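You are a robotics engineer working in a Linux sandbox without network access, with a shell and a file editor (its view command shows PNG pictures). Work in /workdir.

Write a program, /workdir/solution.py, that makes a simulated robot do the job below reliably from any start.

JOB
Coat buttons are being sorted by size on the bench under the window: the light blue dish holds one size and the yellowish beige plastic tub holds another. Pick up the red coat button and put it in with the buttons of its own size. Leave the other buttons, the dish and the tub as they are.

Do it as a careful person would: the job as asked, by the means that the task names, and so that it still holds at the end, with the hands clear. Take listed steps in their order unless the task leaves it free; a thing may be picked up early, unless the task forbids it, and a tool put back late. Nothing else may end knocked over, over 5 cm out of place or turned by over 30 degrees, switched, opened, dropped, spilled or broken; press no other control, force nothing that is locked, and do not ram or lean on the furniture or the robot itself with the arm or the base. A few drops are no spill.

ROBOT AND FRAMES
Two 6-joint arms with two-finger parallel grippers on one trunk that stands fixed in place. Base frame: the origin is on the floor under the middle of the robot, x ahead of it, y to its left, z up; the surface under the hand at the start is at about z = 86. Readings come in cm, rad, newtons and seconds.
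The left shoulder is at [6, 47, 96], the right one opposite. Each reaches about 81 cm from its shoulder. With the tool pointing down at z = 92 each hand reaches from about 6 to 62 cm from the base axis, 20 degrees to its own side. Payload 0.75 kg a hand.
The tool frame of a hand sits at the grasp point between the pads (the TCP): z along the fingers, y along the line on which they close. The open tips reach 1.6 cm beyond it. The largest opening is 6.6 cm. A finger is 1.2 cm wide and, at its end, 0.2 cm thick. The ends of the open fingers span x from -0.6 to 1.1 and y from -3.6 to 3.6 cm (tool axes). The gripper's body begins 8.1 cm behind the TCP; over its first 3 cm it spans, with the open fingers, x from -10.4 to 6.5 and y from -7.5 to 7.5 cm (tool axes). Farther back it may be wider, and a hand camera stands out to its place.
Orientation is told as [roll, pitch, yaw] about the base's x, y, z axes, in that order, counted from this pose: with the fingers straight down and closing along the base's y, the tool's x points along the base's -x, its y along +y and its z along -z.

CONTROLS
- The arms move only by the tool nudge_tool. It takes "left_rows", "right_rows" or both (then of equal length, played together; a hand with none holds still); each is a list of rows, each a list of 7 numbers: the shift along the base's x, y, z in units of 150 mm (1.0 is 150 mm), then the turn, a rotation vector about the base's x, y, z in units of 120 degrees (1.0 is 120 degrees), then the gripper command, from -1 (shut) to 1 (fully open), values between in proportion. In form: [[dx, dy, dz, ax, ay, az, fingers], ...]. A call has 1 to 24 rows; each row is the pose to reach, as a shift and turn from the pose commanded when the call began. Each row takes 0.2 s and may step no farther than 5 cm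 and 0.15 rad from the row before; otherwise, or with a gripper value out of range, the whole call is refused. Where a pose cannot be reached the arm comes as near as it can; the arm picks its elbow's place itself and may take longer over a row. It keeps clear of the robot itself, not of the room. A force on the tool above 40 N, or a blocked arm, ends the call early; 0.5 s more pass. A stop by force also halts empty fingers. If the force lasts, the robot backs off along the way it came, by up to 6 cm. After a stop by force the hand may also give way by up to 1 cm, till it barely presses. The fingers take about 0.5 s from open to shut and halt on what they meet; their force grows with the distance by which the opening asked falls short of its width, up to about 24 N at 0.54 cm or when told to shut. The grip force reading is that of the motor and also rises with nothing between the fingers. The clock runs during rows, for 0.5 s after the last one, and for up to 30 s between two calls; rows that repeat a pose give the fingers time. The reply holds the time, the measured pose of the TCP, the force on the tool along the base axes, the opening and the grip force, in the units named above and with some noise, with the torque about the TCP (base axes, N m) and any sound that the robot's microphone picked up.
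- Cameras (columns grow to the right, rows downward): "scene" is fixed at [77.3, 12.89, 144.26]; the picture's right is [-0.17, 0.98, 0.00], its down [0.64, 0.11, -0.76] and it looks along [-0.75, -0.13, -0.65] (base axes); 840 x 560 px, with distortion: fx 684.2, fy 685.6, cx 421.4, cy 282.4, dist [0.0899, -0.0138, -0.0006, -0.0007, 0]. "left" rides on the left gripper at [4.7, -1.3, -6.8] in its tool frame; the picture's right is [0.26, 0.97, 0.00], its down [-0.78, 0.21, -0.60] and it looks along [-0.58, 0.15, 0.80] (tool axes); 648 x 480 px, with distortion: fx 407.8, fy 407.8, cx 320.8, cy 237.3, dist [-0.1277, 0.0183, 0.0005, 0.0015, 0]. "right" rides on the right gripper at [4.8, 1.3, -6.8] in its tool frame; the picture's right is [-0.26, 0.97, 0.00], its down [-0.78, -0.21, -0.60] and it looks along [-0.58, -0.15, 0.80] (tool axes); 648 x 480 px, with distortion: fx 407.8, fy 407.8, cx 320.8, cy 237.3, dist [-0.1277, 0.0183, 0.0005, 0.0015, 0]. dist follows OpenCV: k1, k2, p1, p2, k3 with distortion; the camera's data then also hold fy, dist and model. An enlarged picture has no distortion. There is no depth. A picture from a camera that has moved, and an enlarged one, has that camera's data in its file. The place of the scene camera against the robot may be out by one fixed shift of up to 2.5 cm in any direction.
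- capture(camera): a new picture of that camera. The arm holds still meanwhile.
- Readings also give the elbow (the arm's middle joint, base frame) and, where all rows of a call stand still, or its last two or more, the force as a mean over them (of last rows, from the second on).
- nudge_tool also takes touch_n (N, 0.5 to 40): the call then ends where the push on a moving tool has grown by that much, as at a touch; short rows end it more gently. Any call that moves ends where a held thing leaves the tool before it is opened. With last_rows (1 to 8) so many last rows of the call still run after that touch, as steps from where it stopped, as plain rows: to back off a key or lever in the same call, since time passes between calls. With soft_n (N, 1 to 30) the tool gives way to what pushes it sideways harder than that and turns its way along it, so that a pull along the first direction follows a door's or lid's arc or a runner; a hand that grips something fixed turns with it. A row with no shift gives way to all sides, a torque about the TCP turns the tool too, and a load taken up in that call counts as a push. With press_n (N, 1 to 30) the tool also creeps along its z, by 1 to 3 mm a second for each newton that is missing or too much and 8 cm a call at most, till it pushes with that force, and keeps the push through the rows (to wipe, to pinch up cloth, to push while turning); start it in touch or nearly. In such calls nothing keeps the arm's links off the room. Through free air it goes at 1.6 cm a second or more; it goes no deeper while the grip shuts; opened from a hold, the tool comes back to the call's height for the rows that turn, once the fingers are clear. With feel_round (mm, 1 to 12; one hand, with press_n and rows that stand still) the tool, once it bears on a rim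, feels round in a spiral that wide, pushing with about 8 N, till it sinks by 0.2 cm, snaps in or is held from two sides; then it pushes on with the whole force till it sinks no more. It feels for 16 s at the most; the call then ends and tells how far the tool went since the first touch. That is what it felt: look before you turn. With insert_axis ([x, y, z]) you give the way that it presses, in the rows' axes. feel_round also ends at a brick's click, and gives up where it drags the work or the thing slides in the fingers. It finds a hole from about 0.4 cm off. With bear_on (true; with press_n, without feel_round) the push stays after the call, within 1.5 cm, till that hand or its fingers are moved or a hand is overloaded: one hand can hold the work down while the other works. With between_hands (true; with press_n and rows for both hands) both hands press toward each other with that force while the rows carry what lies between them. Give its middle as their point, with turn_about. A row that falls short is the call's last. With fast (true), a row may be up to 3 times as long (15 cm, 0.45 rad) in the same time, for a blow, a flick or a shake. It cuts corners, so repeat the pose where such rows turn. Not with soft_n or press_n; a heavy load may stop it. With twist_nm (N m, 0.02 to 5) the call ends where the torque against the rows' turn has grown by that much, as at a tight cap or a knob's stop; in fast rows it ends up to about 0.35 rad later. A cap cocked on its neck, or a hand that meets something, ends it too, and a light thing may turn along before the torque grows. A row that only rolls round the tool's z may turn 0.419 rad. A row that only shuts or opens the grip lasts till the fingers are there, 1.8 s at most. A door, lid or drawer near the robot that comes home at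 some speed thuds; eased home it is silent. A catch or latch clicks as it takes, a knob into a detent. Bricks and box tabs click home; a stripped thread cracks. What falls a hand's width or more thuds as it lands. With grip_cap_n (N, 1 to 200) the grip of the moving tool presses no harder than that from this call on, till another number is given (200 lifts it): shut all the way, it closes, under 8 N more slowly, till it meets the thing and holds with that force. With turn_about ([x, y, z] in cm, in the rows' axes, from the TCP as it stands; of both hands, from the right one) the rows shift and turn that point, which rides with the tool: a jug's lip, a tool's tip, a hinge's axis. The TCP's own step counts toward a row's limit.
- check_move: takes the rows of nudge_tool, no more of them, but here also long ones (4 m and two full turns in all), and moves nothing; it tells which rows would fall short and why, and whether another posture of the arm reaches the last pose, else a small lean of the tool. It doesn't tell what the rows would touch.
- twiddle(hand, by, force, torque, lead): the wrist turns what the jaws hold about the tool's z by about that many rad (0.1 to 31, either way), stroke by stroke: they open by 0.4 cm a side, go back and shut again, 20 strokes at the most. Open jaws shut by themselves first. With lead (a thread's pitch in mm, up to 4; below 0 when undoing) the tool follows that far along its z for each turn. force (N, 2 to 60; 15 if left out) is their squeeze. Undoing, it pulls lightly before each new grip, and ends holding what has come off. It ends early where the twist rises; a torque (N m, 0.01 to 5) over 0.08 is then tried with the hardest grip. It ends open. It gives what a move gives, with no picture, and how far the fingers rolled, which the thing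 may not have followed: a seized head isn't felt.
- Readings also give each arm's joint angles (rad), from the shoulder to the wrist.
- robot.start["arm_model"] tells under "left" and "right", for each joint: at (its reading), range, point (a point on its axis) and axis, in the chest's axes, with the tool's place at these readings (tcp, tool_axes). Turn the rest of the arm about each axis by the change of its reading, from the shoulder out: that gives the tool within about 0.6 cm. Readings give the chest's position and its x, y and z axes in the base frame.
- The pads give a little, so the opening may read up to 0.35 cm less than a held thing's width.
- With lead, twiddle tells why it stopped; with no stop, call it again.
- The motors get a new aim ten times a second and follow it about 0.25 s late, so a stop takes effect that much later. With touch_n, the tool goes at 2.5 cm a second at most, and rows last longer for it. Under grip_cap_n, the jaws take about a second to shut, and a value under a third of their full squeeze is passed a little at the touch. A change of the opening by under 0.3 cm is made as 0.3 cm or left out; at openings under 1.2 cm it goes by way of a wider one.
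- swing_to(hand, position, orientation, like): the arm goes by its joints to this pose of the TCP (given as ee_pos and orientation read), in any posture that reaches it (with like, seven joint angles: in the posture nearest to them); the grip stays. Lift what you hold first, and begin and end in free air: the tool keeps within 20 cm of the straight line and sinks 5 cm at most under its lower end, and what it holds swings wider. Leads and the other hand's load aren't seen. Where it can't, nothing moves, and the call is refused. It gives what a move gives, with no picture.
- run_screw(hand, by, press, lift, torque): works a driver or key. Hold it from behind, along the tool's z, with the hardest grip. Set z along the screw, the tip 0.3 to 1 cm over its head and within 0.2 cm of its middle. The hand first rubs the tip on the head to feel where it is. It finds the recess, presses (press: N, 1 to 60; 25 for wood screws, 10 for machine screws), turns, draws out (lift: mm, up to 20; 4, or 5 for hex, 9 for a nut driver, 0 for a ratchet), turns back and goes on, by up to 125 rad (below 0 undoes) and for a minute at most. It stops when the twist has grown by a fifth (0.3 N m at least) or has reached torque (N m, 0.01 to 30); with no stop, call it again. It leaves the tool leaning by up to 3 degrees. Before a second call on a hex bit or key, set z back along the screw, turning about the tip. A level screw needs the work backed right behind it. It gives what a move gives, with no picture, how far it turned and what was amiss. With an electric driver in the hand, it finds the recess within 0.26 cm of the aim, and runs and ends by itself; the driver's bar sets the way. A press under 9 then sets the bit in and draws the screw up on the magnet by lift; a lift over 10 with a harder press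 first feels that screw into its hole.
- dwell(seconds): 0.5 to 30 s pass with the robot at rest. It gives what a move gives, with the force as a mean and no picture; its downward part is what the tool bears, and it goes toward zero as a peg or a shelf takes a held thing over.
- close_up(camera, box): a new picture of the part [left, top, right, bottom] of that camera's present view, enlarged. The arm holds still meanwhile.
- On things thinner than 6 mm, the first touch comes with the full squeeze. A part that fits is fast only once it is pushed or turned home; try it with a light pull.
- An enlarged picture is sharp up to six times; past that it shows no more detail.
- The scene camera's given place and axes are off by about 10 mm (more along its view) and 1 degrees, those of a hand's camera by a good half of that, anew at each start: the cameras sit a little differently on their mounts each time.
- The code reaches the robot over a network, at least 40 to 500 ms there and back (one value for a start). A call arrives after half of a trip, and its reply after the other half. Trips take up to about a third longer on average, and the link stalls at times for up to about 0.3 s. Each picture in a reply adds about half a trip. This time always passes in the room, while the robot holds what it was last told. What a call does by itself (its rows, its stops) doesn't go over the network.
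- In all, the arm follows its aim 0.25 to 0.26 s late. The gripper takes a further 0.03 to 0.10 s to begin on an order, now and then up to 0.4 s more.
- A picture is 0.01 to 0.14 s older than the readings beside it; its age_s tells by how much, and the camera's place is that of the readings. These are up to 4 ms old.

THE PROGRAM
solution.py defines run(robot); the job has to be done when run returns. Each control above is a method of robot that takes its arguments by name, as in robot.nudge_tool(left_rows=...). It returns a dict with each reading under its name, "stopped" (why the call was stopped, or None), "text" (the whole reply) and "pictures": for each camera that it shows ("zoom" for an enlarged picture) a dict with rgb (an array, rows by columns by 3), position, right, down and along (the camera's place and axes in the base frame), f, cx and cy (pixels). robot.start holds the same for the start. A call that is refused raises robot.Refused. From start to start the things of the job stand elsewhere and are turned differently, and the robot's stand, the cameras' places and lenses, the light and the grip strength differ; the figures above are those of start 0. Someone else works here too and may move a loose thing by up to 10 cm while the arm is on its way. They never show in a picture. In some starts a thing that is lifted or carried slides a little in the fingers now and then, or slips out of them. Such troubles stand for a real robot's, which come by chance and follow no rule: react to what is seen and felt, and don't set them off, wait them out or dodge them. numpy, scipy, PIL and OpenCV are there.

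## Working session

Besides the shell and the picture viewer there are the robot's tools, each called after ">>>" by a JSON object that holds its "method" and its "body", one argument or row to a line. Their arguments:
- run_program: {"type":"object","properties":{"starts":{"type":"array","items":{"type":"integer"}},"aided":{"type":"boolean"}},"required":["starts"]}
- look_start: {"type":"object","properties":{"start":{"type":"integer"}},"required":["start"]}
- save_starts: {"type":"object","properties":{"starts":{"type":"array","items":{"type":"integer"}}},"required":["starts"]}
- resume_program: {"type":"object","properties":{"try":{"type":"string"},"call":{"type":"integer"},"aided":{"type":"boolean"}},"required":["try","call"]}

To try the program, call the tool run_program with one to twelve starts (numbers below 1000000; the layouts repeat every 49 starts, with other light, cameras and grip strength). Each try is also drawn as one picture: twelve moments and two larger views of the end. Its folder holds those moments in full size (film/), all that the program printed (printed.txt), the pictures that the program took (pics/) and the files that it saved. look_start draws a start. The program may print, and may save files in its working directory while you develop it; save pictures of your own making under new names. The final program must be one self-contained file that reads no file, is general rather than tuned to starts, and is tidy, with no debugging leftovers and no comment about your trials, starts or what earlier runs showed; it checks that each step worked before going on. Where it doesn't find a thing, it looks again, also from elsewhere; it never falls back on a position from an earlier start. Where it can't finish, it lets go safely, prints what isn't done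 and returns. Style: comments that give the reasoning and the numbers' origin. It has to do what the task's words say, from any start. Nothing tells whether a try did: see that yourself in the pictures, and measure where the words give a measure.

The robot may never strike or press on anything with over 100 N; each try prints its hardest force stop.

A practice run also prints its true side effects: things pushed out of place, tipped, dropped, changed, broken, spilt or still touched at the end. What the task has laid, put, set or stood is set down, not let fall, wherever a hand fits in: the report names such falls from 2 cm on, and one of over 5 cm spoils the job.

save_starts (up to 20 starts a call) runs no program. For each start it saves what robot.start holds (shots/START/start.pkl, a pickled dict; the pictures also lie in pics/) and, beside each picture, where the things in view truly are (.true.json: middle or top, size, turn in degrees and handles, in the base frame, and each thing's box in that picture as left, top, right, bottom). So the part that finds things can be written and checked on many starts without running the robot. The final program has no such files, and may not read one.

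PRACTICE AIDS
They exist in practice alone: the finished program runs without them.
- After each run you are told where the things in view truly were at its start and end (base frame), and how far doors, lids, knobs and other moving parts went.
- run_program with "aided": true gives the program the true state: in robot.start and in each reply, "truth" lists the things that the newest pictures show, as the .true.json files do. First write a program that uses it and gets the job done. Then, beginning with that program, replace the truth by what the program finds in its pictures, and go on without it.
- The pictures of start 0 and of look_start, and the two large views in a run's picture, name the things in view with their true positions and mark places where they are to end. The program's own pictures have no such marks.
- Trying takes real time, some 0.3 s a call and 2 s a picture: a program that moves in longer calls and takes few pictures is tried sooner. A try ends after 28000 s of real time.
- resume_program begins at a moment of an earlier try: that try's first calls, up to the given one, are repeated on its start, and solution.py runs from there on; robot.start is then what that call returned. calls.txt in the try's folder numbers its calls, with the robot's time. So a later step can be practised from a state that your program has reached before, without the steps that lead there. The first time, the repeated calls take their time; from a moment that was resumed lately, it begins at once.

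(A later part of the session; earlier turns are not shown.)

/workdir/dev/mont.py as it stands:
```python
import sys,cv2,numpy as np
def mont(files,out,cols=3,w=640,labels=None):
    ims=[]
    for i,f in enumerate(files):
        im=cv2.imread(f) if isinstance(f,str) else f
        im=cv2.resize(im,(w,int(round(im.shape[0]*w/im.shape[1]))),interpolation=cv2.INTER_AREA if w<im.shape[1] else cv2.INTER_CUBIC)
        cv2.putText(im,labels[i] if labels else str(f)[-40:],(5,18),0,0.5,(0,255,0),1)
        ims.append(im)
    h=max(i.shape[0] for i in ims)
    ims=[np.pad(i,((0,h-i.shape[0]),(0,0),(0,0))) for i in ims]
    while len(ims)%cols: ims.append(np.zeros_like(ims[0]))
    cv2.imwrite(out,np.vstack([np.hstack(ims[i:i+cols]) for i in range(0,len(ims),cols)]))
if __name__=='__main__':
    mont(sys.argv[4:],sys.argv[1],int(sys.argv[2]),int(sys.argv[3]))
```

>>> {"method": "run_program", "body": {
  "starts": [37,38,39,40,41,42,43,44,45,46,47,48]
}}

```text
start 37: the program ran to its end; ended at 107 s after 66 calls; force stops 0; side effects: none; picture: runs/032_start37/film.png
truly, at the start (base frame, cm): coat button middle [30.3, 11.2, 86.2], turned 160.0 degrees; capsule dish top [40.8, -5.0, 86.3], turned 0.0 degrees; camera shutter button middle [41.8, 13.0, 103.6], slid to -0.0 (shut 0.0, open 0.2); camera lens cap middle [46.1, 19.4, 99.2], turned to 0.0 degrees (shut 0.0, open 110.0); camera middle [45.8, 12.0, 94.6], turned -180.0 degrees; camera power switch middle [49.3, 13.0, 103.9], turned to -7.0 degrees (shut -7.0, open 7.0); coat button middle [36.8, -5.0, 86.6], turned 0.0 degrees; capsule dish middle [40.8, -5.0, 87.5], turned 0.0 degrees; coat button middle [44.8, -5.0, 86.6], turned 0.0 degrees; coat button middle [36.8, -29.0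, 86.6], turned 0.0 degrees; peg tub middle [40.8, -29.0, 88.5], turned 0.0 degrees; coat button middle [44.8, -29.0, 86.6], turned 0.0 degrees
truly, at the end (base frame, cm): coat button middle [40.7, -5.4, 86.6], turned 146.0 degrees; capsule dish top [40.7, -4.7, 86.3], turned 0.0 degrees; camera shutter button middle [41.8, 13.0, 103.6], slid to -0.0 (shut 0.0, open 0.2); camera power switch middle [49.3, 13.0, 103.9], turned to -7.0 degrees (shut -7.0, open 7.0); camera middle [45.8, 12.0, 94.6], turned -180.0 degrees; capsule dish middle [40.7, -4.7, 87.5], turned 0.0 degrees; coat button middle [44.7, -4.7, 86.6], turned 0.0 degrees; coat button middle [36.7, -4.7, 86.6], turned 0.0 degrees; camera lens cap middle [46.1, 19.4, 99.2], turned to 0.0 degrees (shut 0.0, open 110.0); peg tub middle [40.8, -29.0, 88.5], turned 0.0 degrees; coat button middle [44.8, -29.0, 86.6], turned 0.0 degrees; coat button middle [36.8, -29.0, 86.6], turned 0.0 degrees
truly, parts that move: camera shutter button slides from 0 (shut) to 2 (open) mm: -0 at the start, -0 to -0 on the way, -0 at the end; camera lens cap turns from 0 (shut) to 110 (open) degrees: 0 at the start, 0 to 0 on the way, 0 at the end; camera power switch turns from -7 (shut) to 7 (open) degrees: -7 at the start, -7 to -7 on the way, -7 at the end; shoe dryer lid turns from 0 (shut) to 80 (open) degrees: -0 at the start, -0 to -0 on the way, -0 at the end; shoe dryer air dial turns from 0 (shut) to 90 (open) degrees: 0 at the start, 0 to 0 on the way, 0 at the end
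The red button is 3.0 cm across; 3.0 cm in the dish, 2.2 cm in the tub
The red button lies in the dish.

start 38: the program ran to its end; ended at 119 s after 62 calls; force stops 0; side effects: none; picture: runs/032_start38/film.png
truly, at the start (base frame, cm): coat button middle [38.7, 12.2, 86.2], turned -127.0 degrees; capsule dish top [50.0, 7.7, 86.3], turned 0.0 degrees; camera shutter button middle [51.0, 25.7, 103.6], slid to -0.0 (shut 0.0, open 0.2); coat button middle [46.0, 7.7, 86.6], turned 0.0 degrees; coat button middle [46.0, -16.3, 86.6], turned 0.0 degrees; camera middle [55.0, 24.7, 94.6], turned 180.0 degrees; camera power switch middle [58.5, 25.7, 103.9], turned to -7.0 degrees (shut -7.0, open 7.0); peg tub middle [50.0, -16.3, 88.5], turned 0.0 degrees; capsule dish middle [50.0, 7.7, 87.5], turned 0.0 degrees; camera lens cap middle [55.3, 32.1, 99.2], turned to 0.0 degrees (shut 0.0, open 110.0); coat button middle [54.0, 7.7, 86.6], turned 0.0 degrees; coat button middle [54.0, -16.3, 86.6], turned 0.0 degrees
truly, at the end (base frame, cm): coat button middle [49.7, 6.1, 86.6], turned -125.0 degrees; capsule dish top [50.0, 7.7, 86.3], turned 0.0 degrees; camera shutter button middle [51.0, 25.7, 103.6], slid to -0.0 (shut 0.0, open 0.2); camera power switch middle [58.5, 25.7, 103.9], turned to -7.0 degrees (shut -7.0, open 7.0); camera middle [55.0, 24.7, 94.6], turned 180.0 degrees; coat button middle [46.0, 7.7, 86.6], turned 0.0 degrees; capsule dish middle [50.0, 7.7, 87.5], turned 0.0 degrees; coat button middle [54.0, 7.7, 86.6], turned 0.0 degrees; camera lens cap middle [55.3, 32.1, 99.2], turned to 0.0 degrees (shut 0.0, open 110.0); peg tub middle [50.0, -16.3, 88.5], turned 0.0 degrees; coat button middle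 [46.0, -16.3, 86.6], turned 0.0 degrees; coat button middle [54.0, -16.3, 86.6], turned 0.0 degrees
truly, parts that move: camera shutter button slides from 0 (shut) to 2 (open) mm: -0 at the start, -0 to -0 on the way, -0 at the end; camera power switch turns from -7 (shut) to 7 (open) degrees: -7 at the start, -7 to -7 on the way, -7 at the end; camera lens cap turns from 0 (shut) to 110 (open) degrees: 0 at the start, 0 to 0 on the way, 0 at the end
The red button is 3.0 cm across; 2.9 cm in the dish, 2.1 cm in the tub
The red button lies in the dish.

start 39: the program ran to its end; ended at 183 s after 111 calls; force stops 0; side effects: none; picture: runs/032_start39/film.png
truly, at the start (base frame, cm): coat button middle [55.9, 5.1, 86.2], turned -41.0 degrees; capsule dish top [62.7, -5.0, 86.3], turned 0.0 degrees; camera shutter button middle [63.7, 13.0, 103.6], slid to -0.0 (shut 0.0, open 0.2); camera middle [67.7, 12.0, 94.6], turned 180.0 degrees; camera lens cap middle [68.0, 19.4, 99.2], turned to 0.0 degrees (shut 0.0, open 110.0); coat button middle [58.7, -5.0, 86.6], turned 0.0 degrees; camera power switch middle [71.2, 13.0, 103.9], turned to -7.0 degrees (shut -7.0, open 7.0); coat button middle [58.7, -29.0, 86.6], turned 0.0 degrees; capsule dish middle [62.7, -5.0, 87.5], turned 0.0 degrees
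truly, at the end (base frame, cm): coat button middle [60.6, -3.5, 86.9], turned -7.0 degrees; capsule dish top [62.4, -4.6, 86.3], turned -1.0 degrees; camera shutter button middle [63.7, 13.0, 103.6], slid to -0.0 (shut 0.0, open 0.2); camera power switch middle [71.2, 13.0, 103.9], turned to -7.0 degrees (shut -7.0, open 7.0); camera middle [67.7, 12.0, 94.6], turned 180.0 degrees; camera lens cap middle [68.0, 19.4, 99.2], turned to 0.0 degrees (shut 0.0, open 110.0); coat button middle [58.4, -4.6, 86.6], turned -1.0 degrees; capsule dish middle [62.4, -4.6, 87.5], turned -1.0 degrees; coat button middle [66.4, -4.7, 86.6], turned -1.0 degrees; photo booth plug middle [83.9, 29.0, 98.0], turned -90.0 degrees; coat button middle [58.7, -29.0, 86.6], turned 0.0 degrees; peg tub middle [62.7, -29.0, 88.5], turned 0.0 degrees; coat button middle [66.7, -29.0, 86.6], turned 0.0 degrees
truly, parts that move: camera shutter button slides from 0 (shut) to 2 (open) mm: -0 at the start, -0 to -0 on the way, -0 at the end; camera lens cap turns from 0 (shut) to 110 (open) degrees: 0 at the start, 0 to 0 on the way, 0 at the end; camera power switch turns from -7 (shut) to 7 (open) degrees: -7 at the start, -7 to -7 on the way, -7 at the end; shoe dryer lid turns from 0 (shut) to 80 (open) degrees: -0 at the start, -0 to -0 on the way, -0 at the end
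The red button is 2.9 cm across; 2.8 cm in the dish, 2.1 cm in the tub
Trying again: the button has slipped from between the fingers.
The red button lies in the dish.

start 40: the program ran to its end; ended at 112 s after 61 calls; force stops 0; side effects: none; picture: runs/032_start40/film.png
truly, at the start (base frame, cm): coat button middle [35.0, 4.8, 86.2], turned -19.0 degrees; capsule dish top [50.0, -5.6, 86.3], turned 0.0 degrees; camera shutter button middle [51.0, 12.4, 103.6], slid to -0.0 (shut 0.0, open 0.2); coat button middle [46.0, -5.6, 86.6], turned 0.0 degrees; camera middle [55.0, 11.4, 94.6], turned -180.0 degrees; camera lens cap middle [55.3, 18.8, 99.2], turned to 0.0 degrees (shut 0.0, open 110.0); capsule dish middle [50.0, -5.6, 87.5], turned 0.0 degrees; camera power switch middle [58.5, 12.4, 103.9], turned to -7.0 degrees (shut -7.0, open 7.0); coat button middle [46.0, -29.6, 86.6], turned 0.0 degrees; coat button middle [54.0, -5.6, 86.6], turned 0.0 degrees; peg tub middle [50.0, -29.6, 88.5], turned 0.0 degrees; coat button middle [54.0, -29.6, 86.6], turned 0.0 degrees
truly, at the end (base frame, cm): coat button middle [49.9, -5.8, 86.6], turned -34.0 degrees; capsule dish top [49.8, -5.3, 86.3], turned 0.0 degrees; camera shutter button middle [51.0, 12.4, 103.6], slid to -0.0 (shut 0.0, open 0.2); camera power switch middle [58.5, 12.4, 103.9], turned to -7.0 degrees (shut -7.0, open 7.0); capsule dish middle [49.8, -5.3, 87.5], turned 0.0 degrees; coat button middle [45.8, -5.4, 86.6], turned 0.0 degrees; coat button middle [53.8, -5.4, 86.6], turned 0.0 degrees; camera middle [55.0, 11.4, 94.6], turned -180.0 degrees; peg tub middle [50.0, -29.6, 88.5], turned 0.0 degrees; camera lens cap middle [55.3, 18.8, 99.2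], turned to 0.0 degrees (shut 0.0, open 110.0)
truly, parts that move: camera shutter button slides from 0 (shut) to 2 (open) mm: -0 at the start, -0 to -0 on the way, -0 at the end; camera lens cap turns from 0 (shut) to 110 (open) degrees: 0 at the start, 0 to 0 on the way, 0 at the end; camera power switch turns from -7 (shut) to 7 (open) degrees: -7 at the start, -7 to -7 on the way, -7 at the end
The red button is 2.9 cm across; 2.9 cm in the dish, 2.1 cm in the tub
The red button lies in the dish.

start 41: the program ran to its end; ended at 91 s after 57 calls; force stops 0; side effects: none; picture: runs/032_start41/film.png
truly, at the start (base frame, cm): coat button middle [36.2, 11.1, 86.2], turned 176.0 degrees; capsule dish top [45.0, -5.0, 86.3], turned 0.0 degrees; camera shutter button middle [46.0, 13.0, 103.6], slid to -0.0 (shut 0.0, open 0.2); coat button middle [41.0, -5.0, 86.6], turned 0.0 degrees; camera middle [50.0, 12.0, 94.6], turned 180.0 degrees; camera lens cap middle [50.3, 19.4, 99.2], turned to 0.0 degrees (shut 0.0, open 110.0); capsule dish middle [45.0, -5.0, 87.5], turned 0.0 degrees; camera power switch middle [53.5, 13.0, 103.9], turned to -7.0 degrees (shut -7.0, open 7.0); coat button middle [49.0, -5.0, 86.6], turned 0.0 degrees; coat button middle [41.0, -29.0, 86.6], turned 0.0 degrees; peg tub middle [45.0, -29.0, 88.5], turned 0.0 degrees; coat button middle [49.0, -29.0, 86.6], turned 0.0 degrees
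truly, at the end (base frame, cm): coat button middle [45.0, -4.9, 86.6], turned 160.0 degrees; capsule dish top [44.9, -4.8, 86.3], turned 0.0 degrees; camera shutter button middle [46.0, 13.0, 103.6], slid to -0.0 (shut 0.0, open 0.2); camera power switch middle [53.5, 13.0, 103.9], turned to -7.0 degrees (shut -7.0, open 7.0); capsule dish middle [44.9, -4.8, 87.5], turned 0.0 degrees; camera middle [50.0, 12.0, 94.6], turned 180.0 degrees; coat button middle [48.9, -4.9, 86.6], turned 0.0 degrees; coat button middle [40.9, -4.9, 86.6], turned 0.0 degrees; camera lens cap middle [50.3, 19.4, 99.2], turned to 0.0 degrees (shut 0.0, open 110.0); peg tub middle [45.0, -29.0, 88.5], turned 0.0 degrees; coat button middle [41.0, -29.0, 86.6], turned 0.0 degrees
truly, parts that move: camera shutter button slides from 0 (shut) to 2 (open) mm: -0 at the start, -0 to -0 on the way, -0 at the end; camera lens cap turns from 0 (shut) to 110 (open) degrees: 0 at the start, 0 to 0 on the way, 0 at the end; camera power switch turns from -7 (shut) to 7 (open) degrees: -7 at the start, -7 to -7 on the way, -7 at the end; shoe dryer lid turns from 0 (shut) to 80 (open) degrees: -0 at the start, -0 to -0 on the way, -0 at the end
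The red button is 2.9 cm across; 2.9 cm in the dish, 2.1 cm in the tub
The red button lies in the dish.

start 42: the program ran to its end; ended at 125 s after 62 calls; force stops 0; side effects: none; picture: runs/032_start42/film.png
truly, at the start (base frame, cm): coat button middle [29.4, 6.5, 86.2], turned -111.0 degrees; capsule dish top [50.0, -6.7, 86.3], turned 0.0 degrees; camera shutter button middle [51.0, 11.3, 103.6], slid to -0.0 (shut 0.0, open 0.2); camera middle [55.0, 10.3, 94.6], turned -180.0 degrees; coat button middle [46.0, -6.7, 86.6], turned 0.0 degrees; camera lens cap middle [55.3, 17.7, 99.2], turned to 0.0 degrees (shut 0.0, open 110.0); camera power switch middle [58.5, 11.3, 103.9], turned to -7.0 degrees (shut -7.0, open 7.0); capsule dish middle [50.0, -6.7, 87.5], turned 0.0 degrees; coat button middle [54.0, -6.7, 86.6], turned 0.0 degrees; coat button middle [46.0, -30.7, 86.6], turned 0.0 degrees; peg tub middle [50.0, -30.7, 88.5], turned 0.0 degrees; coat button middle [54.0, -30.7, 86.6], turned 0.0 degrees
truly, at the end (base frame, cm): coat button middle [49.8, -7.1, 86.6], turned -128.0 degrees; capsule dish top [49.9, -6.4, 86.3], turned 0.0 degrees; camera shutter button middle [51.0, 11.3, 103.6], slid to -0.0 (shut 0.0, open 0.2); camera power switch middle [58.5, 11.3, 103.9], turned to -7.0 degrees (shut -7.0, open 7.0); capsule dish middle [49.9, -6.4, 87.5], turned 0.0 degrees; coat button middle [45.9, -6.5, 86.6], turned 0.0 degrees; coat button middle [53.9, -6.5, 86.6], turned 0.0 degrees; camera middle [55.0, 10.3, 94.6], turned -180.0 degrees; peg tub middle [50.0, -30.7, 88.5], turned 0.0 degrees; coat button middle [46.0, -30.7, 86.6], turned 0.0 degrees; camera lens cap middle [55.3, 17.7, 99.2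], turned to 0.0 degrees (shut 0.0, open 110.0)
truly, parts that move: camera shutter button slides from 0 (shut) to 2 (open) mm: -0 at the start, -0 to -0 on the way, -0 at the end; camera lens cap turns from 0 (shut) to 110 (open) degrees: 0 at the start, 0 to 0 on the way, 0 at the end; camera power switch turns from -7 (shut) to 7 (open) degrees: -7 at the start, -7 to -7 on the way, -7 at the end; shoe dryer lid turns from 0 (shut) to 80 (open) degrees: -0 at the start, -0 to -0 on the way, -0 at the end
The red button is 2.9 cm across; 3.0 cm in the dish, 2.2 cm in the tub
The red button lies in the dish.

start 43: the program ran to its end; ended at 264 s after 153 calls; force stops 0; side effects: none; picture: runs/032_start43/film.png
truly, at the start (base frame, cm): coat button middle [55.8, 6.8, 86.2], turned -100.0 degrees; capsule dish top [63.4, -5.0, 86.3], turned 0.0 degrees; camera shutter button middle [64.4, 13.0, 103.6], slid to -0.0 (shut 0.0, open 0.2); camera middle [68.4, 12.0, 94.6], turned -180.0 degrees; camera lens cap middle [68.7, 19.4, 99.2], turned to 0.0 degrees (shut 0.0, open 110.0); coat button middle [59.4, -5.0, 86.6], turned 0.0 degrees; camera power switch middle [71.9, 13.0, 103.9], turned to -7.0 degrees (shut -7.0, open 7.0); capsule dish middle [63.4, -5.0, 87.5], turned 0.0 degrees; coat button middle [59.4, -29.0, 86.6], turned 0.0 degrees
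truly, at the end (base frame, cm): coat button middle [63.7, -4.1, 86.6], turned 3.0 degrees; capsule dish top [63.2, -4.9, 86.3], turned 0.0 degrees; coat button middle [59.3, -4.9, 86.6], turned 0.0 degrees; capsule dish middle [63.2, -4.9, 87.5], turned 0.0 degrees; coat button middle [67.3, -4.9, 86.6], turned 0.0 degrees; coat button middle [59.4, -29.0, 86.6], turned 0.0 degrees; peg tub middle [63.4, -29.0, 88.5], turned 0.0 degrees; camera power switch middle [71.9, 13.0, 103.9], turned to -7.0 degrees (shut -7.0, open 7.0); camera middle [68.4, 12.0, 94.6], turned -180.0 degrees; coat button middle [67.4, -29.0, 86.6], turned 0.0 degrees; camera lens cap middle [68.7, 19.4, 99.2], turned to 0.0 degrees (shut 0.0, open 110.0)
truly, parts that move: camera shutter button slides from 0 (shut) to 2 (open) mm: -0 at the start, -0 to -0 on the way, -0 at the end; camera lens cap turns from 0 (shut) to 110 (open) degrees: 0 at the start, 0 to 0 on the way, 0 at the end; camera power switch turns from -7 (shut) to 7 (open) degrees: -7 at the start, -7 to -7 on the way, -7 at the end; shoe dryer lid turns from 0 (shut) to 80 (open) degrees: -0 at the start, -0 to -0 on the way, -0 at the end; shoe dryer air dial turns from 0 (shut) to 90 (open) degrees: 0 at the start, 0 to 0 on the way, 0 at the end
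The red button is 2.9 cm across; 2.9 cm in the dish, 2.1 cm in the tub
Trying again: the button has slipped from between the fingers.
The red button lies in the dish.

start 44: the program ran to its end; ended at 123 s after 60 calls; force stops 0; side effects: none; picture: runs/032_start44/film.png
truly, at the start (base frame, cm): coat button middle [31.8, 6.1, 86.2], turned -75.0 degrees; capsule dish top [41.3, -5.0, 86.3], turned 0.0 degrees; camera shutter button middle [42.3, 13.0, 103.6], slid to -0.0 (shut 0.0, open 0.2); camera middle [46.3, 12.0, 94.6], turned -180.0 degrees; camera lens cap middle [46.6, 19.4, 99.2], turned to 0.0 degrees (shut 0.0, open 110.0); coat button middle [37.3, -5.0, 86.6], turned 0.0 degrees; camera power switch middle [49.8, 13.0, 103.9], turned to -7.0 degrees (shut -7.0, open 7.0); capsule dish middle [41.3, -5.0, 87.5], turned 0.0 degrees; coat button middle [45.3, -5.0, 86.6], turned 0.0 degrees; coat button middle [37.3, -29.0, 86.6], turned 0.0 degrees; peg tub middle [41.3, -29.0, 88.5], turned 0.0 degrees; coat button middle [45.3, -29.0, 86.6], turned 0.0 degrees
truly, at the end (base frame, cm): coat button middle [41.4, -5.2, 86.6], turned -75.0 degrees; capsule dish top [41.3, -4.9, 86.3], turned 0.0 degrees; camera shutter button middle [42.3, 13.0, 103.6], slid to -0.0 (shut 0.0, open 0.2); camera power switch middle [49.8, 13.0, 103.9], turned to -7.0 degrees (shut -7.0, open 7.0); camera middle [46.3, 12.0, 94.6], turned -180.0 degrees; capsule dish middle [41.3, -4.9, 87.5], turned 0.0 degrees; coat button middle [45.3, -4.9, 86.6], turned 0.0 degrees; coat button middle [37.3, -4.9, 86.6], turned 0.0 degrees; camera lens cap middle [46.6, 19.4, 99.2], turned to 0.0 degrees (shut 0.0, open 110.0); peg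 tub middle [41.3, -29.0, 88.5], turned 0.0 degrees; coat button middle [45.3, -29.0, 86.6], turned 0.0 degrees; coat button middle [37.3, -29.0, 86.6], turned 0.0 degrees
truly, parts that move: camera shutter button slides from 0 (shut) to 2 (open) mm: -0 at the start, -0 to -0 on the way, -0 at the end; camera lens cap turns from 0 (shut) to 110 (open) degrees: 0 at the start, 0 to 0 on the way, 0 at the end; camera power switch turns from -7 (shut) to 7 (open) degrees: -7 at the start, -7 to -7 on the way, -7 at the end; shoe dryer lid turns from 0 (shut) to 80 (open) degrees: -0 at the start, -0 to -0 on the way, -0 at the end
The red button is 2.9 cm across; 3.0 cm in the dish, 2.0 cm in the tub
The red button lies in the dish.

start 45: the program ran to its end; ended at 108 s after 69 calls; force stops 0; side effects: none; picture: runs/032_start45/film.png
truly, at the start (base frame, cm): coat button middle [46.3, -9.7, 86.2], turned 165.0 degrees; capsule dish top [63.5, -20.0, 86.3], turned 0.0 degrees; camera shutter button middle [64.5, -2.0, 103.6], slid to -0.0 (shut 0.0, open 0.2); coat button middle [59.5, -20.0, 86.6], turned 0.0 degrees; camera lens cap middle [68.8, 4.4, 99.2], turned to 0.0 degrees (shut 0.0, open 110.0); camera middle [68.5, -3.0, 94.6], turned 180.0 degrees; capsule dish middle [63.5, -20.0, 87.5], turned 0.0 degrees; photo booth turntable middle [50.0, 40.0, 89.9], turned to -0.0 degrees (shut 0.0, open 360.0); camera power switch middle [72.0, -2.0, 103.9], turned to -7.0 degrees (shut -7.0, open 7.0); photo booth middle [48.3, 40.0, 107.6], turned -90.0 degrees
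truly, at the end (base frame, cm): coat button middle [62.8, -20.8, 86.6], turned 160.0 degrees; capsule dish top [63.7, -20.4, 86.3], turned 0.0 degrees; coat button middle [59.7, -20.3, 86.6], turned 0.0 degrees; capsule dish middle [63.7, -20.4, 87.5], turned 0.0 degrees; coat button middle [67.7, -20.2, 86.6], turned 0.0 degrees; camera middle [68.5, -3.0, 94.6], turned 180.0 degrees; peg tub middle [63.5, -44.0, 88.5], turned 0.0 degrees; camera lens cap middle [68.8, 4.4, 99.2], turned to 0.0 degrees (shut 0.0, open 110.0); coat button middle [67.5, -44.0, 86.6], turned 0.0 degrees; photo booth light switch middle [26.1, 46.5, 89.1], turned to -7.0 degrees (shut -7.0, open 7.0)
truly, parts that move: camera shutter button slides from 0 (shut) to 2 (open) mm: -0 at the start, -0 to -0 on the way, -0 at the end; camera lens cap turns from 0 (shut) to 110 (open) degrees: 0 at the start, 0 to 0 on the way, 0 at the end; photo booth turntable turns from 0 (shut) to 360 (open) degrees: -0 at the start, -0 to -0 on the way, -0 at the end; camera power switch turns from -7 (shut) to 7 (open) degrees: -7 at the start, -7 to -7 on the way, -7 at the end; shoe dryer lid turns from 0 (shut) to 80 (open) degrees: -0 at the start, -0 to -0 on the way, -0 at the end; photo booth light switch turns from -7 (shut) to 7 (open) degrees: -7 at the start, -7 to -7 on the way, -7 at the end
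The red button is 2.9 cm across; 2.8 cm in the dish, 2.2 cm in the tub
The red button lies in the dish.

start 46: the program ran to its end; ended at 91 s after 56 calls; force stops 0; side effects: none; picture: runs/032_start46/film.png
truly, at the start (base frame, cm): coat button middle [33.7, 11.4, 86.2], turned -34.0 degrees; capsule dish top [44.8, -5.0, 86.3], turned 0.0 degrees; camera shutter button middle [45.8, 13.0, 103.6], slid to -0.0 (shut 0.0, open 0.2); camera lens cap middle [50.1, 19.4, 99.2], turned to 0.0 degrees (shut 0.0, open 110.0); camera middle [49.8, 12.0, 94.6], turned -180.0 degrees; camera power switch middle [53.3, 13.0, 103.9], turned to -7.0 degrees (shut -7.0, open 7.0); coat button middle [40.8, -5.0, 86.6], turned 0.0 degrees; capsule dish middle [44.8, -5.0, 87.5], turned 0.0 degrees; coat button middle [48.8, -5.0, 86.6], turned 0.0 degrees; coat button middle [40.8, -29.0, 86.6], turned 0.0 degrees; peg tub middle [44.8, -29.0, 88.5], turned 0.0 degrees; coat button middle [48.8, -29.0, 86.6], turned 0.0 degrees; photo booth turntable middle [60.0, 55.0, 89.9], turned to -0.0 degrees (shut 0.0, open 360.0); photo booth middle [58.3, 55.0, 107.6], turned -90.0 degrees
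truly, at the end (base frame, cm): coat button middle [44.1, -3.4, 86.6], turned -67.0 degrees; capsule dish top [44.7, -4.5, 86.3], turned 0.0 degrees; coat button middle [40.7, -4.6, 86.6], turned 0.0 degrees; capsule dish middle [44.7, -4.5, 87.5], turned 0.0 degrees; camera shutter button middle [45.8, 13.0, 103.6], slid to -0.0 (shut 0.0, open 0.2); coat button middle [48.7, -4.7, 86.6], turned 0.0 degrees; coat button middle [40.8, -29.0, 86.6], turned 0.0 degrees; peg tub middle [44.8, -29.0, 88.5], turned 0.0 degrees; camera power switch middle [53.3, 13.0, 103.9], turned to -7.0 degrees (shut -7.0, open 7.0); camera middle [49.8, 12.0, 94.6], turned -180.0 degrees; coat button middle [48.8, -29.0, 86.6], turned 0.0 degrees; camera lens cap middle [50.1, 19.4, 99.2], turned to 0.0 degrees (shut 0.0, open 110.0)
truly, parts that move: camera shutter button slides from 0 (shut) to 2 (open) mm: -0 at the start, -0 to -0 on the way, -0 at the end; camera lens cap turns from 0 (shut) to 110 (open) degrees: 0 at the start, 0 to 0 on the way, 0 at the end; camera power switch turns from -7 (shut) to 7 (open) degrees: -7 at the start, -7 to -7 on the way, -7 at the end; photo booth turntable turns from 0 (shut) to 360 (open) degrees: -0 at the start, -0 to -0 on the way, -0 at the end; shoe dryer air dial turns from 0 (shut) to 90 (open) degrees: 0 at the start, 0 to 0 on the way, 0 at the end; shoe dryer lid turns from 0 (shut) to 80 (open) degrees: -0 at the start, -0 to -0 on the way, -0 at the end
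The red button is 2.9 cm across; 3.0 cm in the dish, 2.2 cm in the tub
The red button lies in the dish.

start 47: the program ran to its end; ended at 81 s after 51 calls; force stops 0; side effects: coat button was let fall 4 cm into its place; picture: runs/032_start47/film.png
truly, at the start (base frame, cm): coat button middle [36.5, 3.7, 86.2], turned -140.0 degrees; capsule dish top [54.2, -5.0, 86.3], turned 0.0 degrees; camera shutter button middle [55.2, 13.0, 103.6], slid to -0.0 (shut 0.0, open 0.2); coat button middle [50.2, -5.0, 86.6], turned 0.0 degrees; coat button middle [50.2, -29.0, 86.6], turned 0.0 degrees; camera middle [59.2, 12.0, 94.6], turned 180.0 degrees; capsule dish middle [54.2, -5.0, 87.5], turned 0.0 degrees; peg tub middle [54.2, -29.0, 88.5], turned 0.0 degrees; camera lens cap middle [59.5, 19.4, 99.2], turned to 0.0 degrees (shut 0.0, open 110.0); camera power switch middle [62.7, 13.0, 103.9], turned to -7.0 degrees (shut -7.0, open 7.0); coat button middle [58.2, -5.0, 86.6], turned 0.0 degrees; coat button middle [58.2, -29.0, 86.6], turned 0.0 degrees; shoe dryer air dial middle [31.0, -51.5, 89.7], turned to 0.0 degrees (shut 0.0, open 90.0)
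truly, at the end (base frame, cm): coat button middle [53.7, -2.2, 86.6], turned 61.0 degrees; capsule dish top [54.2, -5.0, 86.3], turned 0.0 degrees; camera shutter button middle [55.2, 13.0, 103.6], slid to -0.0 (shut 0.0, open 0.2); camera power switch middle [62.7, 13.0, 103.9], turned to -7.0 degrees (shut -7.0, open 7.0); camera middle [59.2, 12.0, 94.6], turned 180.0 degrees; coat button middle [50.2, -5.0, 86.6], turned 0.0 degrees; capsule dish middle [54.2, -5.0, 87.5], turned 0.0 degrees; coat button middle [58.2, -5.0, 86.6], turned 0.0 degrees; camera lens cap middle [59.5, 19.4, 99.2], turned to 0.0 degrees (shut 0.0, open 110.0); coat button middle [50.2, -29.0, 86.6], turned 0.0 degrees; peg tub middle [54.2, -29.0, 88.5], turned 0.0 degrees; coat button middle [58.2, -29.0, 86.6], turned 0.0 degrees
truly, parts that move: camera shutter button slides from 0 (shut) to 2 (open) mm: -0 at the start, -0 to -0 on the way, -0 at the end; camera lens cap turns from 0 (shut) to 110 (open) degrees: 0 at the start, 0 to 0 on the way, 0 at the end; camera power switch turns from -7 (shut) to 7 (open) degrees: -7 at the start, -7 to -7 on the way, -7 at the end; shoe dryer air dial turns from 0 (shut) to 90 (open) degrees: 0 at the start, 0 to 0 on the way, 0 at the end; shoe dryer lid turns from 0 (shut) to 80 (open) degrees: -0 at the start, -0 to -0 on the way, -0 at the end
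The red button is 2.9 cm across; 2.9 cm in the dish, 2.2 cm in the tub
Trying again: the button has slipped from between the fingers.
The red button lies in the dish.

start 48: the program ran to its end; ended at 186 s after 96 calls; force stops 0; side effects: none; picture: runs/032_start48/film.png
truly, at the start (base frame, cm): coat button middle [39.1, 21.2, 86.2], turned -56.0 degrees; capsule dish top [55.0, 6.6, 86.3], turned 0.0 degrees; camera shutter button middle [56.0, 24.6, 103.6], slid to -0.0 (shut 0.0, open 0.2); coat button middle [51.0, 6.6, 86.6], turned 0.0 degrees; coat button middle [51.0, -17.4, 86.6], turned 0.0 degrees; camera middle [60.0, 23.6, 94.6], turned -180.0 degrees; camera lens cap middle [60.3, 31.0, 99.2], turned to 0.0 degrees (shut 0.0, open 110.0); capsule dish middle [55.0, 6.6, 87.5], turned 0.0 degrees; camera power switch middle [63.5, 24.6, 103.9], turned to -7.0 degrees (shut -7.0, open 7.0); peg tub middle [55.0, -17.4, 88.5], turned 0.0 degrees; coat button middle [59.0, 6.6, 86.6], turned 0.0 degrees; coat button middle [59.0, -17.4, 86.6], turned 0.0 degrees
truly, at the end (base frame, cm): coat button middle [54.4, 5.3, 86.6], turned -63.0 degrees; capsule dish top [55.2, 7.0, 86.3], turned 0.0 degrees; camera shutter button middle [56.0, 24.6, 103.6], slid to -0.0 (shut 0.0, open 0.2); camera power switch middle [63.5, 24.6, 103.9], turned to -7.0 degrees (shut -7.0, open 7.0); camera middle [60.0, 23.6, 94.6], turned -180.0 degrees; coat button middle [51.2, 6.9, 86.6], turned 0.0 degrees; capsule dish middle [55.2, 7.0, 87.5], turned 0.0 degrees; camera lens cap middle [60.3, 31.0, 99.2], turned to 0.0 degrees (shut 0.0, open 110.0); coat button middle [59.2, 6.9, 86.6], turned 0.0 degrees; peg tub middle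 [55.0, -17.4, 88.5], turned 0.0 degrees; coat button middle [51.0, -17.4, 86.6], turned 0.0 degrees; coat button middle [59.0, -17.4, 86.6], turned 0.0 degrees
truly, parts that move: camera shutter button slides from 0 (shut) to 2 (open) mm: -0 at the start, -0 to -0 on the way, -0 at the end; camera lens cap turns from 0 (shut) to 110 (open) degrees: 0 at the start, 0 to 0 on the way, 0 at the end; camera power switch turns from -7 (shut) to 7 (open) degrees: -7 at the start, -7 to -7 on the way, -7 at the end; shoe dryer air dial turns from 0 (shut) to 90 (open) degrees: 0 at the start, 0 to 0 on the way, 0 at the end; shoe dryer lid turns from 0 (shut) to 80 (open) degrees: -0 at the start, -0 to -0 on the way, -0 at the end; photo booth light switch turns from -7 (shut) to 7 (open) degrees: -7 at the start, -7 to -7 on the way, -7 at the end; photo booth turntable turns from 0 (shut) to 360 (open) degrees: -0 at the start, -0 to -0 on the way, -0 at the end
The red button is 3.0 cm across; 2.9 cm in the dish, 2.1 cm in the tub
The red button lies in the dish.
```

```bash
cd /workdir; md5sum solution.py runs/032_start47/solution.py; for s in 39 43 47; do echo "== $s"; ls runs/032_start$s; ls runs/032_start$s/pics | grep png | tr '\n' ' '; echo; done; tail -22 runs/032_start47/calls.txt | cut -c1-260
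```

```text
5b953ca952f3cf032e6382fc50b00ca3  solution.py
5b953ca952f3cf032e6382fc50b00ca3  runs/032_start47/solution.py
== 39
calls.txt
film
film.png
pics
printed.txt
solution.py
000_left.png 000_right.png 000_scene.png 008_right.png 010_right.png 013_right.png 015_right.png 018_right.png 030_left.png 032_left.png 036_left.png 041_left.png 043_left.png 060_left.png 065_left.png 080_left.png 091_left.png 094_left.png 097_left.png 100_left.png 116_left.png 125_left.png 136_left.png 
== 43
calls.txt
film
film.png
pics
printed.txt
solution.py
000_left.png 000_right.png 000_scene.png 009_right.png 011_right.png 014_right.png 016_right.png 028_left.png 030_left.png 033_left.png 037_left.png 041_left.png 051_left.png 059_left.png 078_left.png 087_right.png 089_right.png 092_right.png 096_right.png 099_right.png 120_right.png 132_right.png 136_right.png 139_right.png 144_right.png 157_right.png 165_right.png 183_right.png 
== 47
calls.txt
film
film.png
pics
printed.txt
solution.py
000_left.png 000_right.png 000_scene.png 009_right.png 011_right.png 015_right.png 018_right.png 021_right.png 025_right.png 027_right.png 049_right.png 061_right.png 063_right.png 
30 48.0 s nudge_tool
31 49.2 s nudge_tool
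32 50.4 s nudge_tool
33 51.5 s nudge_tool
34 52.7 s nudge_tool
35 53.9 s nudge_tool
36 55.0 s nudge_tool
37 56.2 s nudge_tool
38 57.4 s nudge_tool
39 58.5 s nudge_tool
40 58.6 s capture
41 62.5 s nudge_tool
42 64.8 s nudge_tool
43 66.1 s nudge_tool
44 71.2 s nudge_tool
45 72.8 s nudge_tool
46 75.2 s nudge_tool
47 76.9 s nudge_tool
48 78.6 s nudge_tool
49 78.7 s capture
50 80.8 s nudge_tool
51 80.8 s capture
```

View /workdir/runs/032_start47/film.png

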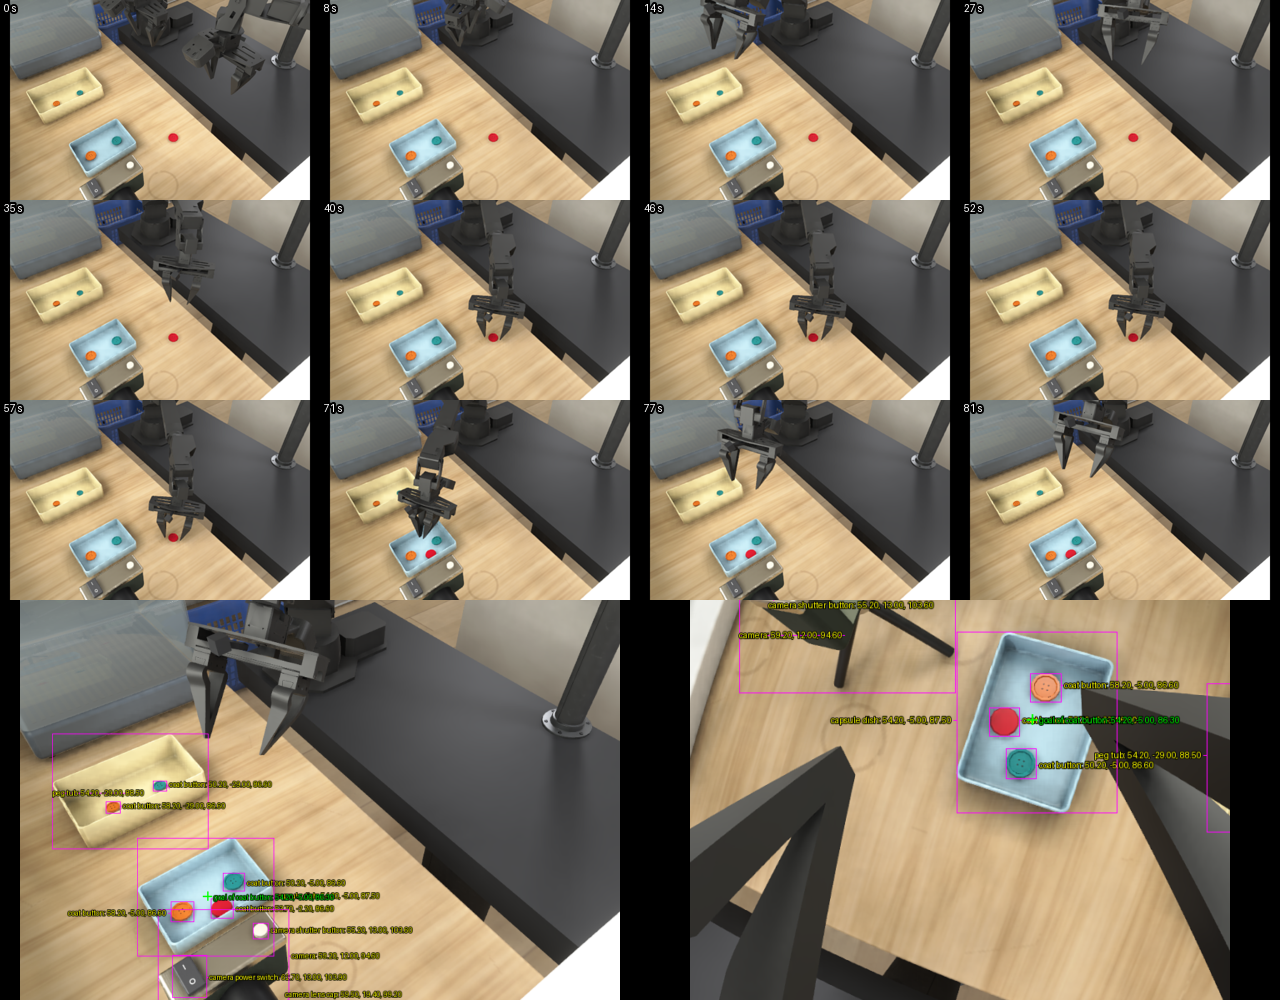

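```bash
cd /workdir; R=runs/032_start; python3 dev/mont.py dev/m1.png 4 440 ${R}39/pics/{060,065,080,116}_left.png ${R}39/pics/{125,136}_left.png ${R}47/pics/{049,063}_right.png ${R}43/pics/078_left.png ${R}43/pics/{120,132,183}_right.png; for s in 39 43; do echo == $s; awk '{printf "%s:%s%s ", $1,$2,($4=="capture"?"C":"")}' ${R}$s/calls.txt; echo; done
```

```text
== 39
1:3.9 2:8.5 3:13.1 4:14.8 5:16.0 6:16.1C 7:18.1 8:18.2C 9:21.3 10:21.4C 11:23.1 12:23.2C 13:26.4 14:26.5C 15:34.0 16:35.4 17:36.6 18:41.2 19:45.9 20:50.1 21:51.3 22:52.5 23:52.6C 24:54.3 25:54.5C 26:59.4 27:60.6 28:60.7C 29:64.6 30:66.2 31:67.4 32:67.6C 33:69.3 34:69.4C 35:71.2 36:72.4 37:73.6 38:74.9 39:76.1 40:77.3 41:78.5 42:79.9 43:81.1 44:82.3 45:83.6 46:84.8 47:86.0 48:86.1C 49:87.9 50:89.1 51:90.3 52:90.4C 53:93.0 54:94.3 55:95.5 56:96.7 57:97.9 58:99.1 59:100.5 60:101.7 61:103.0 62:104.2 63:105.4 64:105.5C 65:111.1 66:113.1 67:115.1 68:117.7 69:119.4 70:121.0 71:122.2 72:123.4 73:123.5C 74:127.4 75:127.5C 76:131.4 77:133.0 78:133.1C 79:134.8 80:134.9C 81:136.9 82:138.2 83:139.5 84:140.8 85:142.0 86:143.2 87:144.4 88:145.9 89:147.1 90:148.3 91:149.5 92:150.7 93:151.9 94:152.1C 95:156.0 96:158.8 97:160.2 98:161.4 99:162.6 100:163.9 101:166.3 102:166.4C 103:168.7 104:172.4 105:174.6 106:177.0 107:178.7 108:180.2 109:181.3 110:182.6 111:182.7C 
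== 43
1:3.9 2:8.6 3:13.4 4:15.0 5:16.2 6:17.5 7:17.6C 8:19.6 9:19.7C 10:23.1 11:23.2C 12:27.2 13:27.3C 14:34.1 15:35.6 16:36.8 17:41.4 18:46.1 19:50.5 20:51.8 21:53.0 22:53.1C 23:54.9 24:55.0C 25:59.0 26:59.2C 27:63.1 28:64.7 29:64.8C 30:66.5 31:67.8 32:69.0 33:69.1C 34:71.8 35:73.0 36:74.2 37:75.5 38:76.7 39:77.9 40:79.1 41:79.2C 42:83.3 43:86.1 44:87.7 45:90.2 46:91.4 47:91.5C 48:94.5 49:95.7 50:96.9 51:98.2 52:99.4 53:100.6 54:101.8 55:103.1 56:105.5 57:107.5 58:109.6 59:112.0 60:113.7 61:115.1 62:115.2C 63:123.2 64:124.3 65:125.5 66:130.1 67:132.0 68:133.2 69:133.3C 70:135.7 71:135.8C 72:141.3 73:141.4C 74:145.5 75:147.1 76:148.3 77:148.5C 78:150.2 79:150.3C 80:152.3 81:153.5 82:154.7 83:156.0 84:157.2 85:158.4 86:159.8 87:161.2 88:162.5 89:163.7 90:164.9 91:166.2 92:167.4 93:168.6 94:169.8 95:171.1 96:172.3 97:173.5 98:173.7C 99:177.4 100:180.2 101:181.6 102:185.7 103:187.3 104:188.6 105:191.2 106:192.8 107:194.7 108:194.8C 109:198.9 110:200.2 111:200.3C 112:204.4 113:206.1 114:206.2C 115:207.9 116:209.1 117:210.3 118:210.4C 119:213.4 120:214.7 121:215.9 122:217.1 123:218.3 124:219.5 125:220.8 126:222.1 127:223.3 128:224.6 129:225.8 130:225.9C 131:229.7 132:232.4 133:233.8 134:235.1 135:236.3 136:239.5 137:239.6C 138:241.9 139:243.1 140:244.3 141:245.5 142:246.8 143:248.0 144:249.3 145:250.5 146:252.9 147:254.9 148:256.9 149:259.4 150:261.0 151:262.4 152:263.7 153:263.8C 
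```

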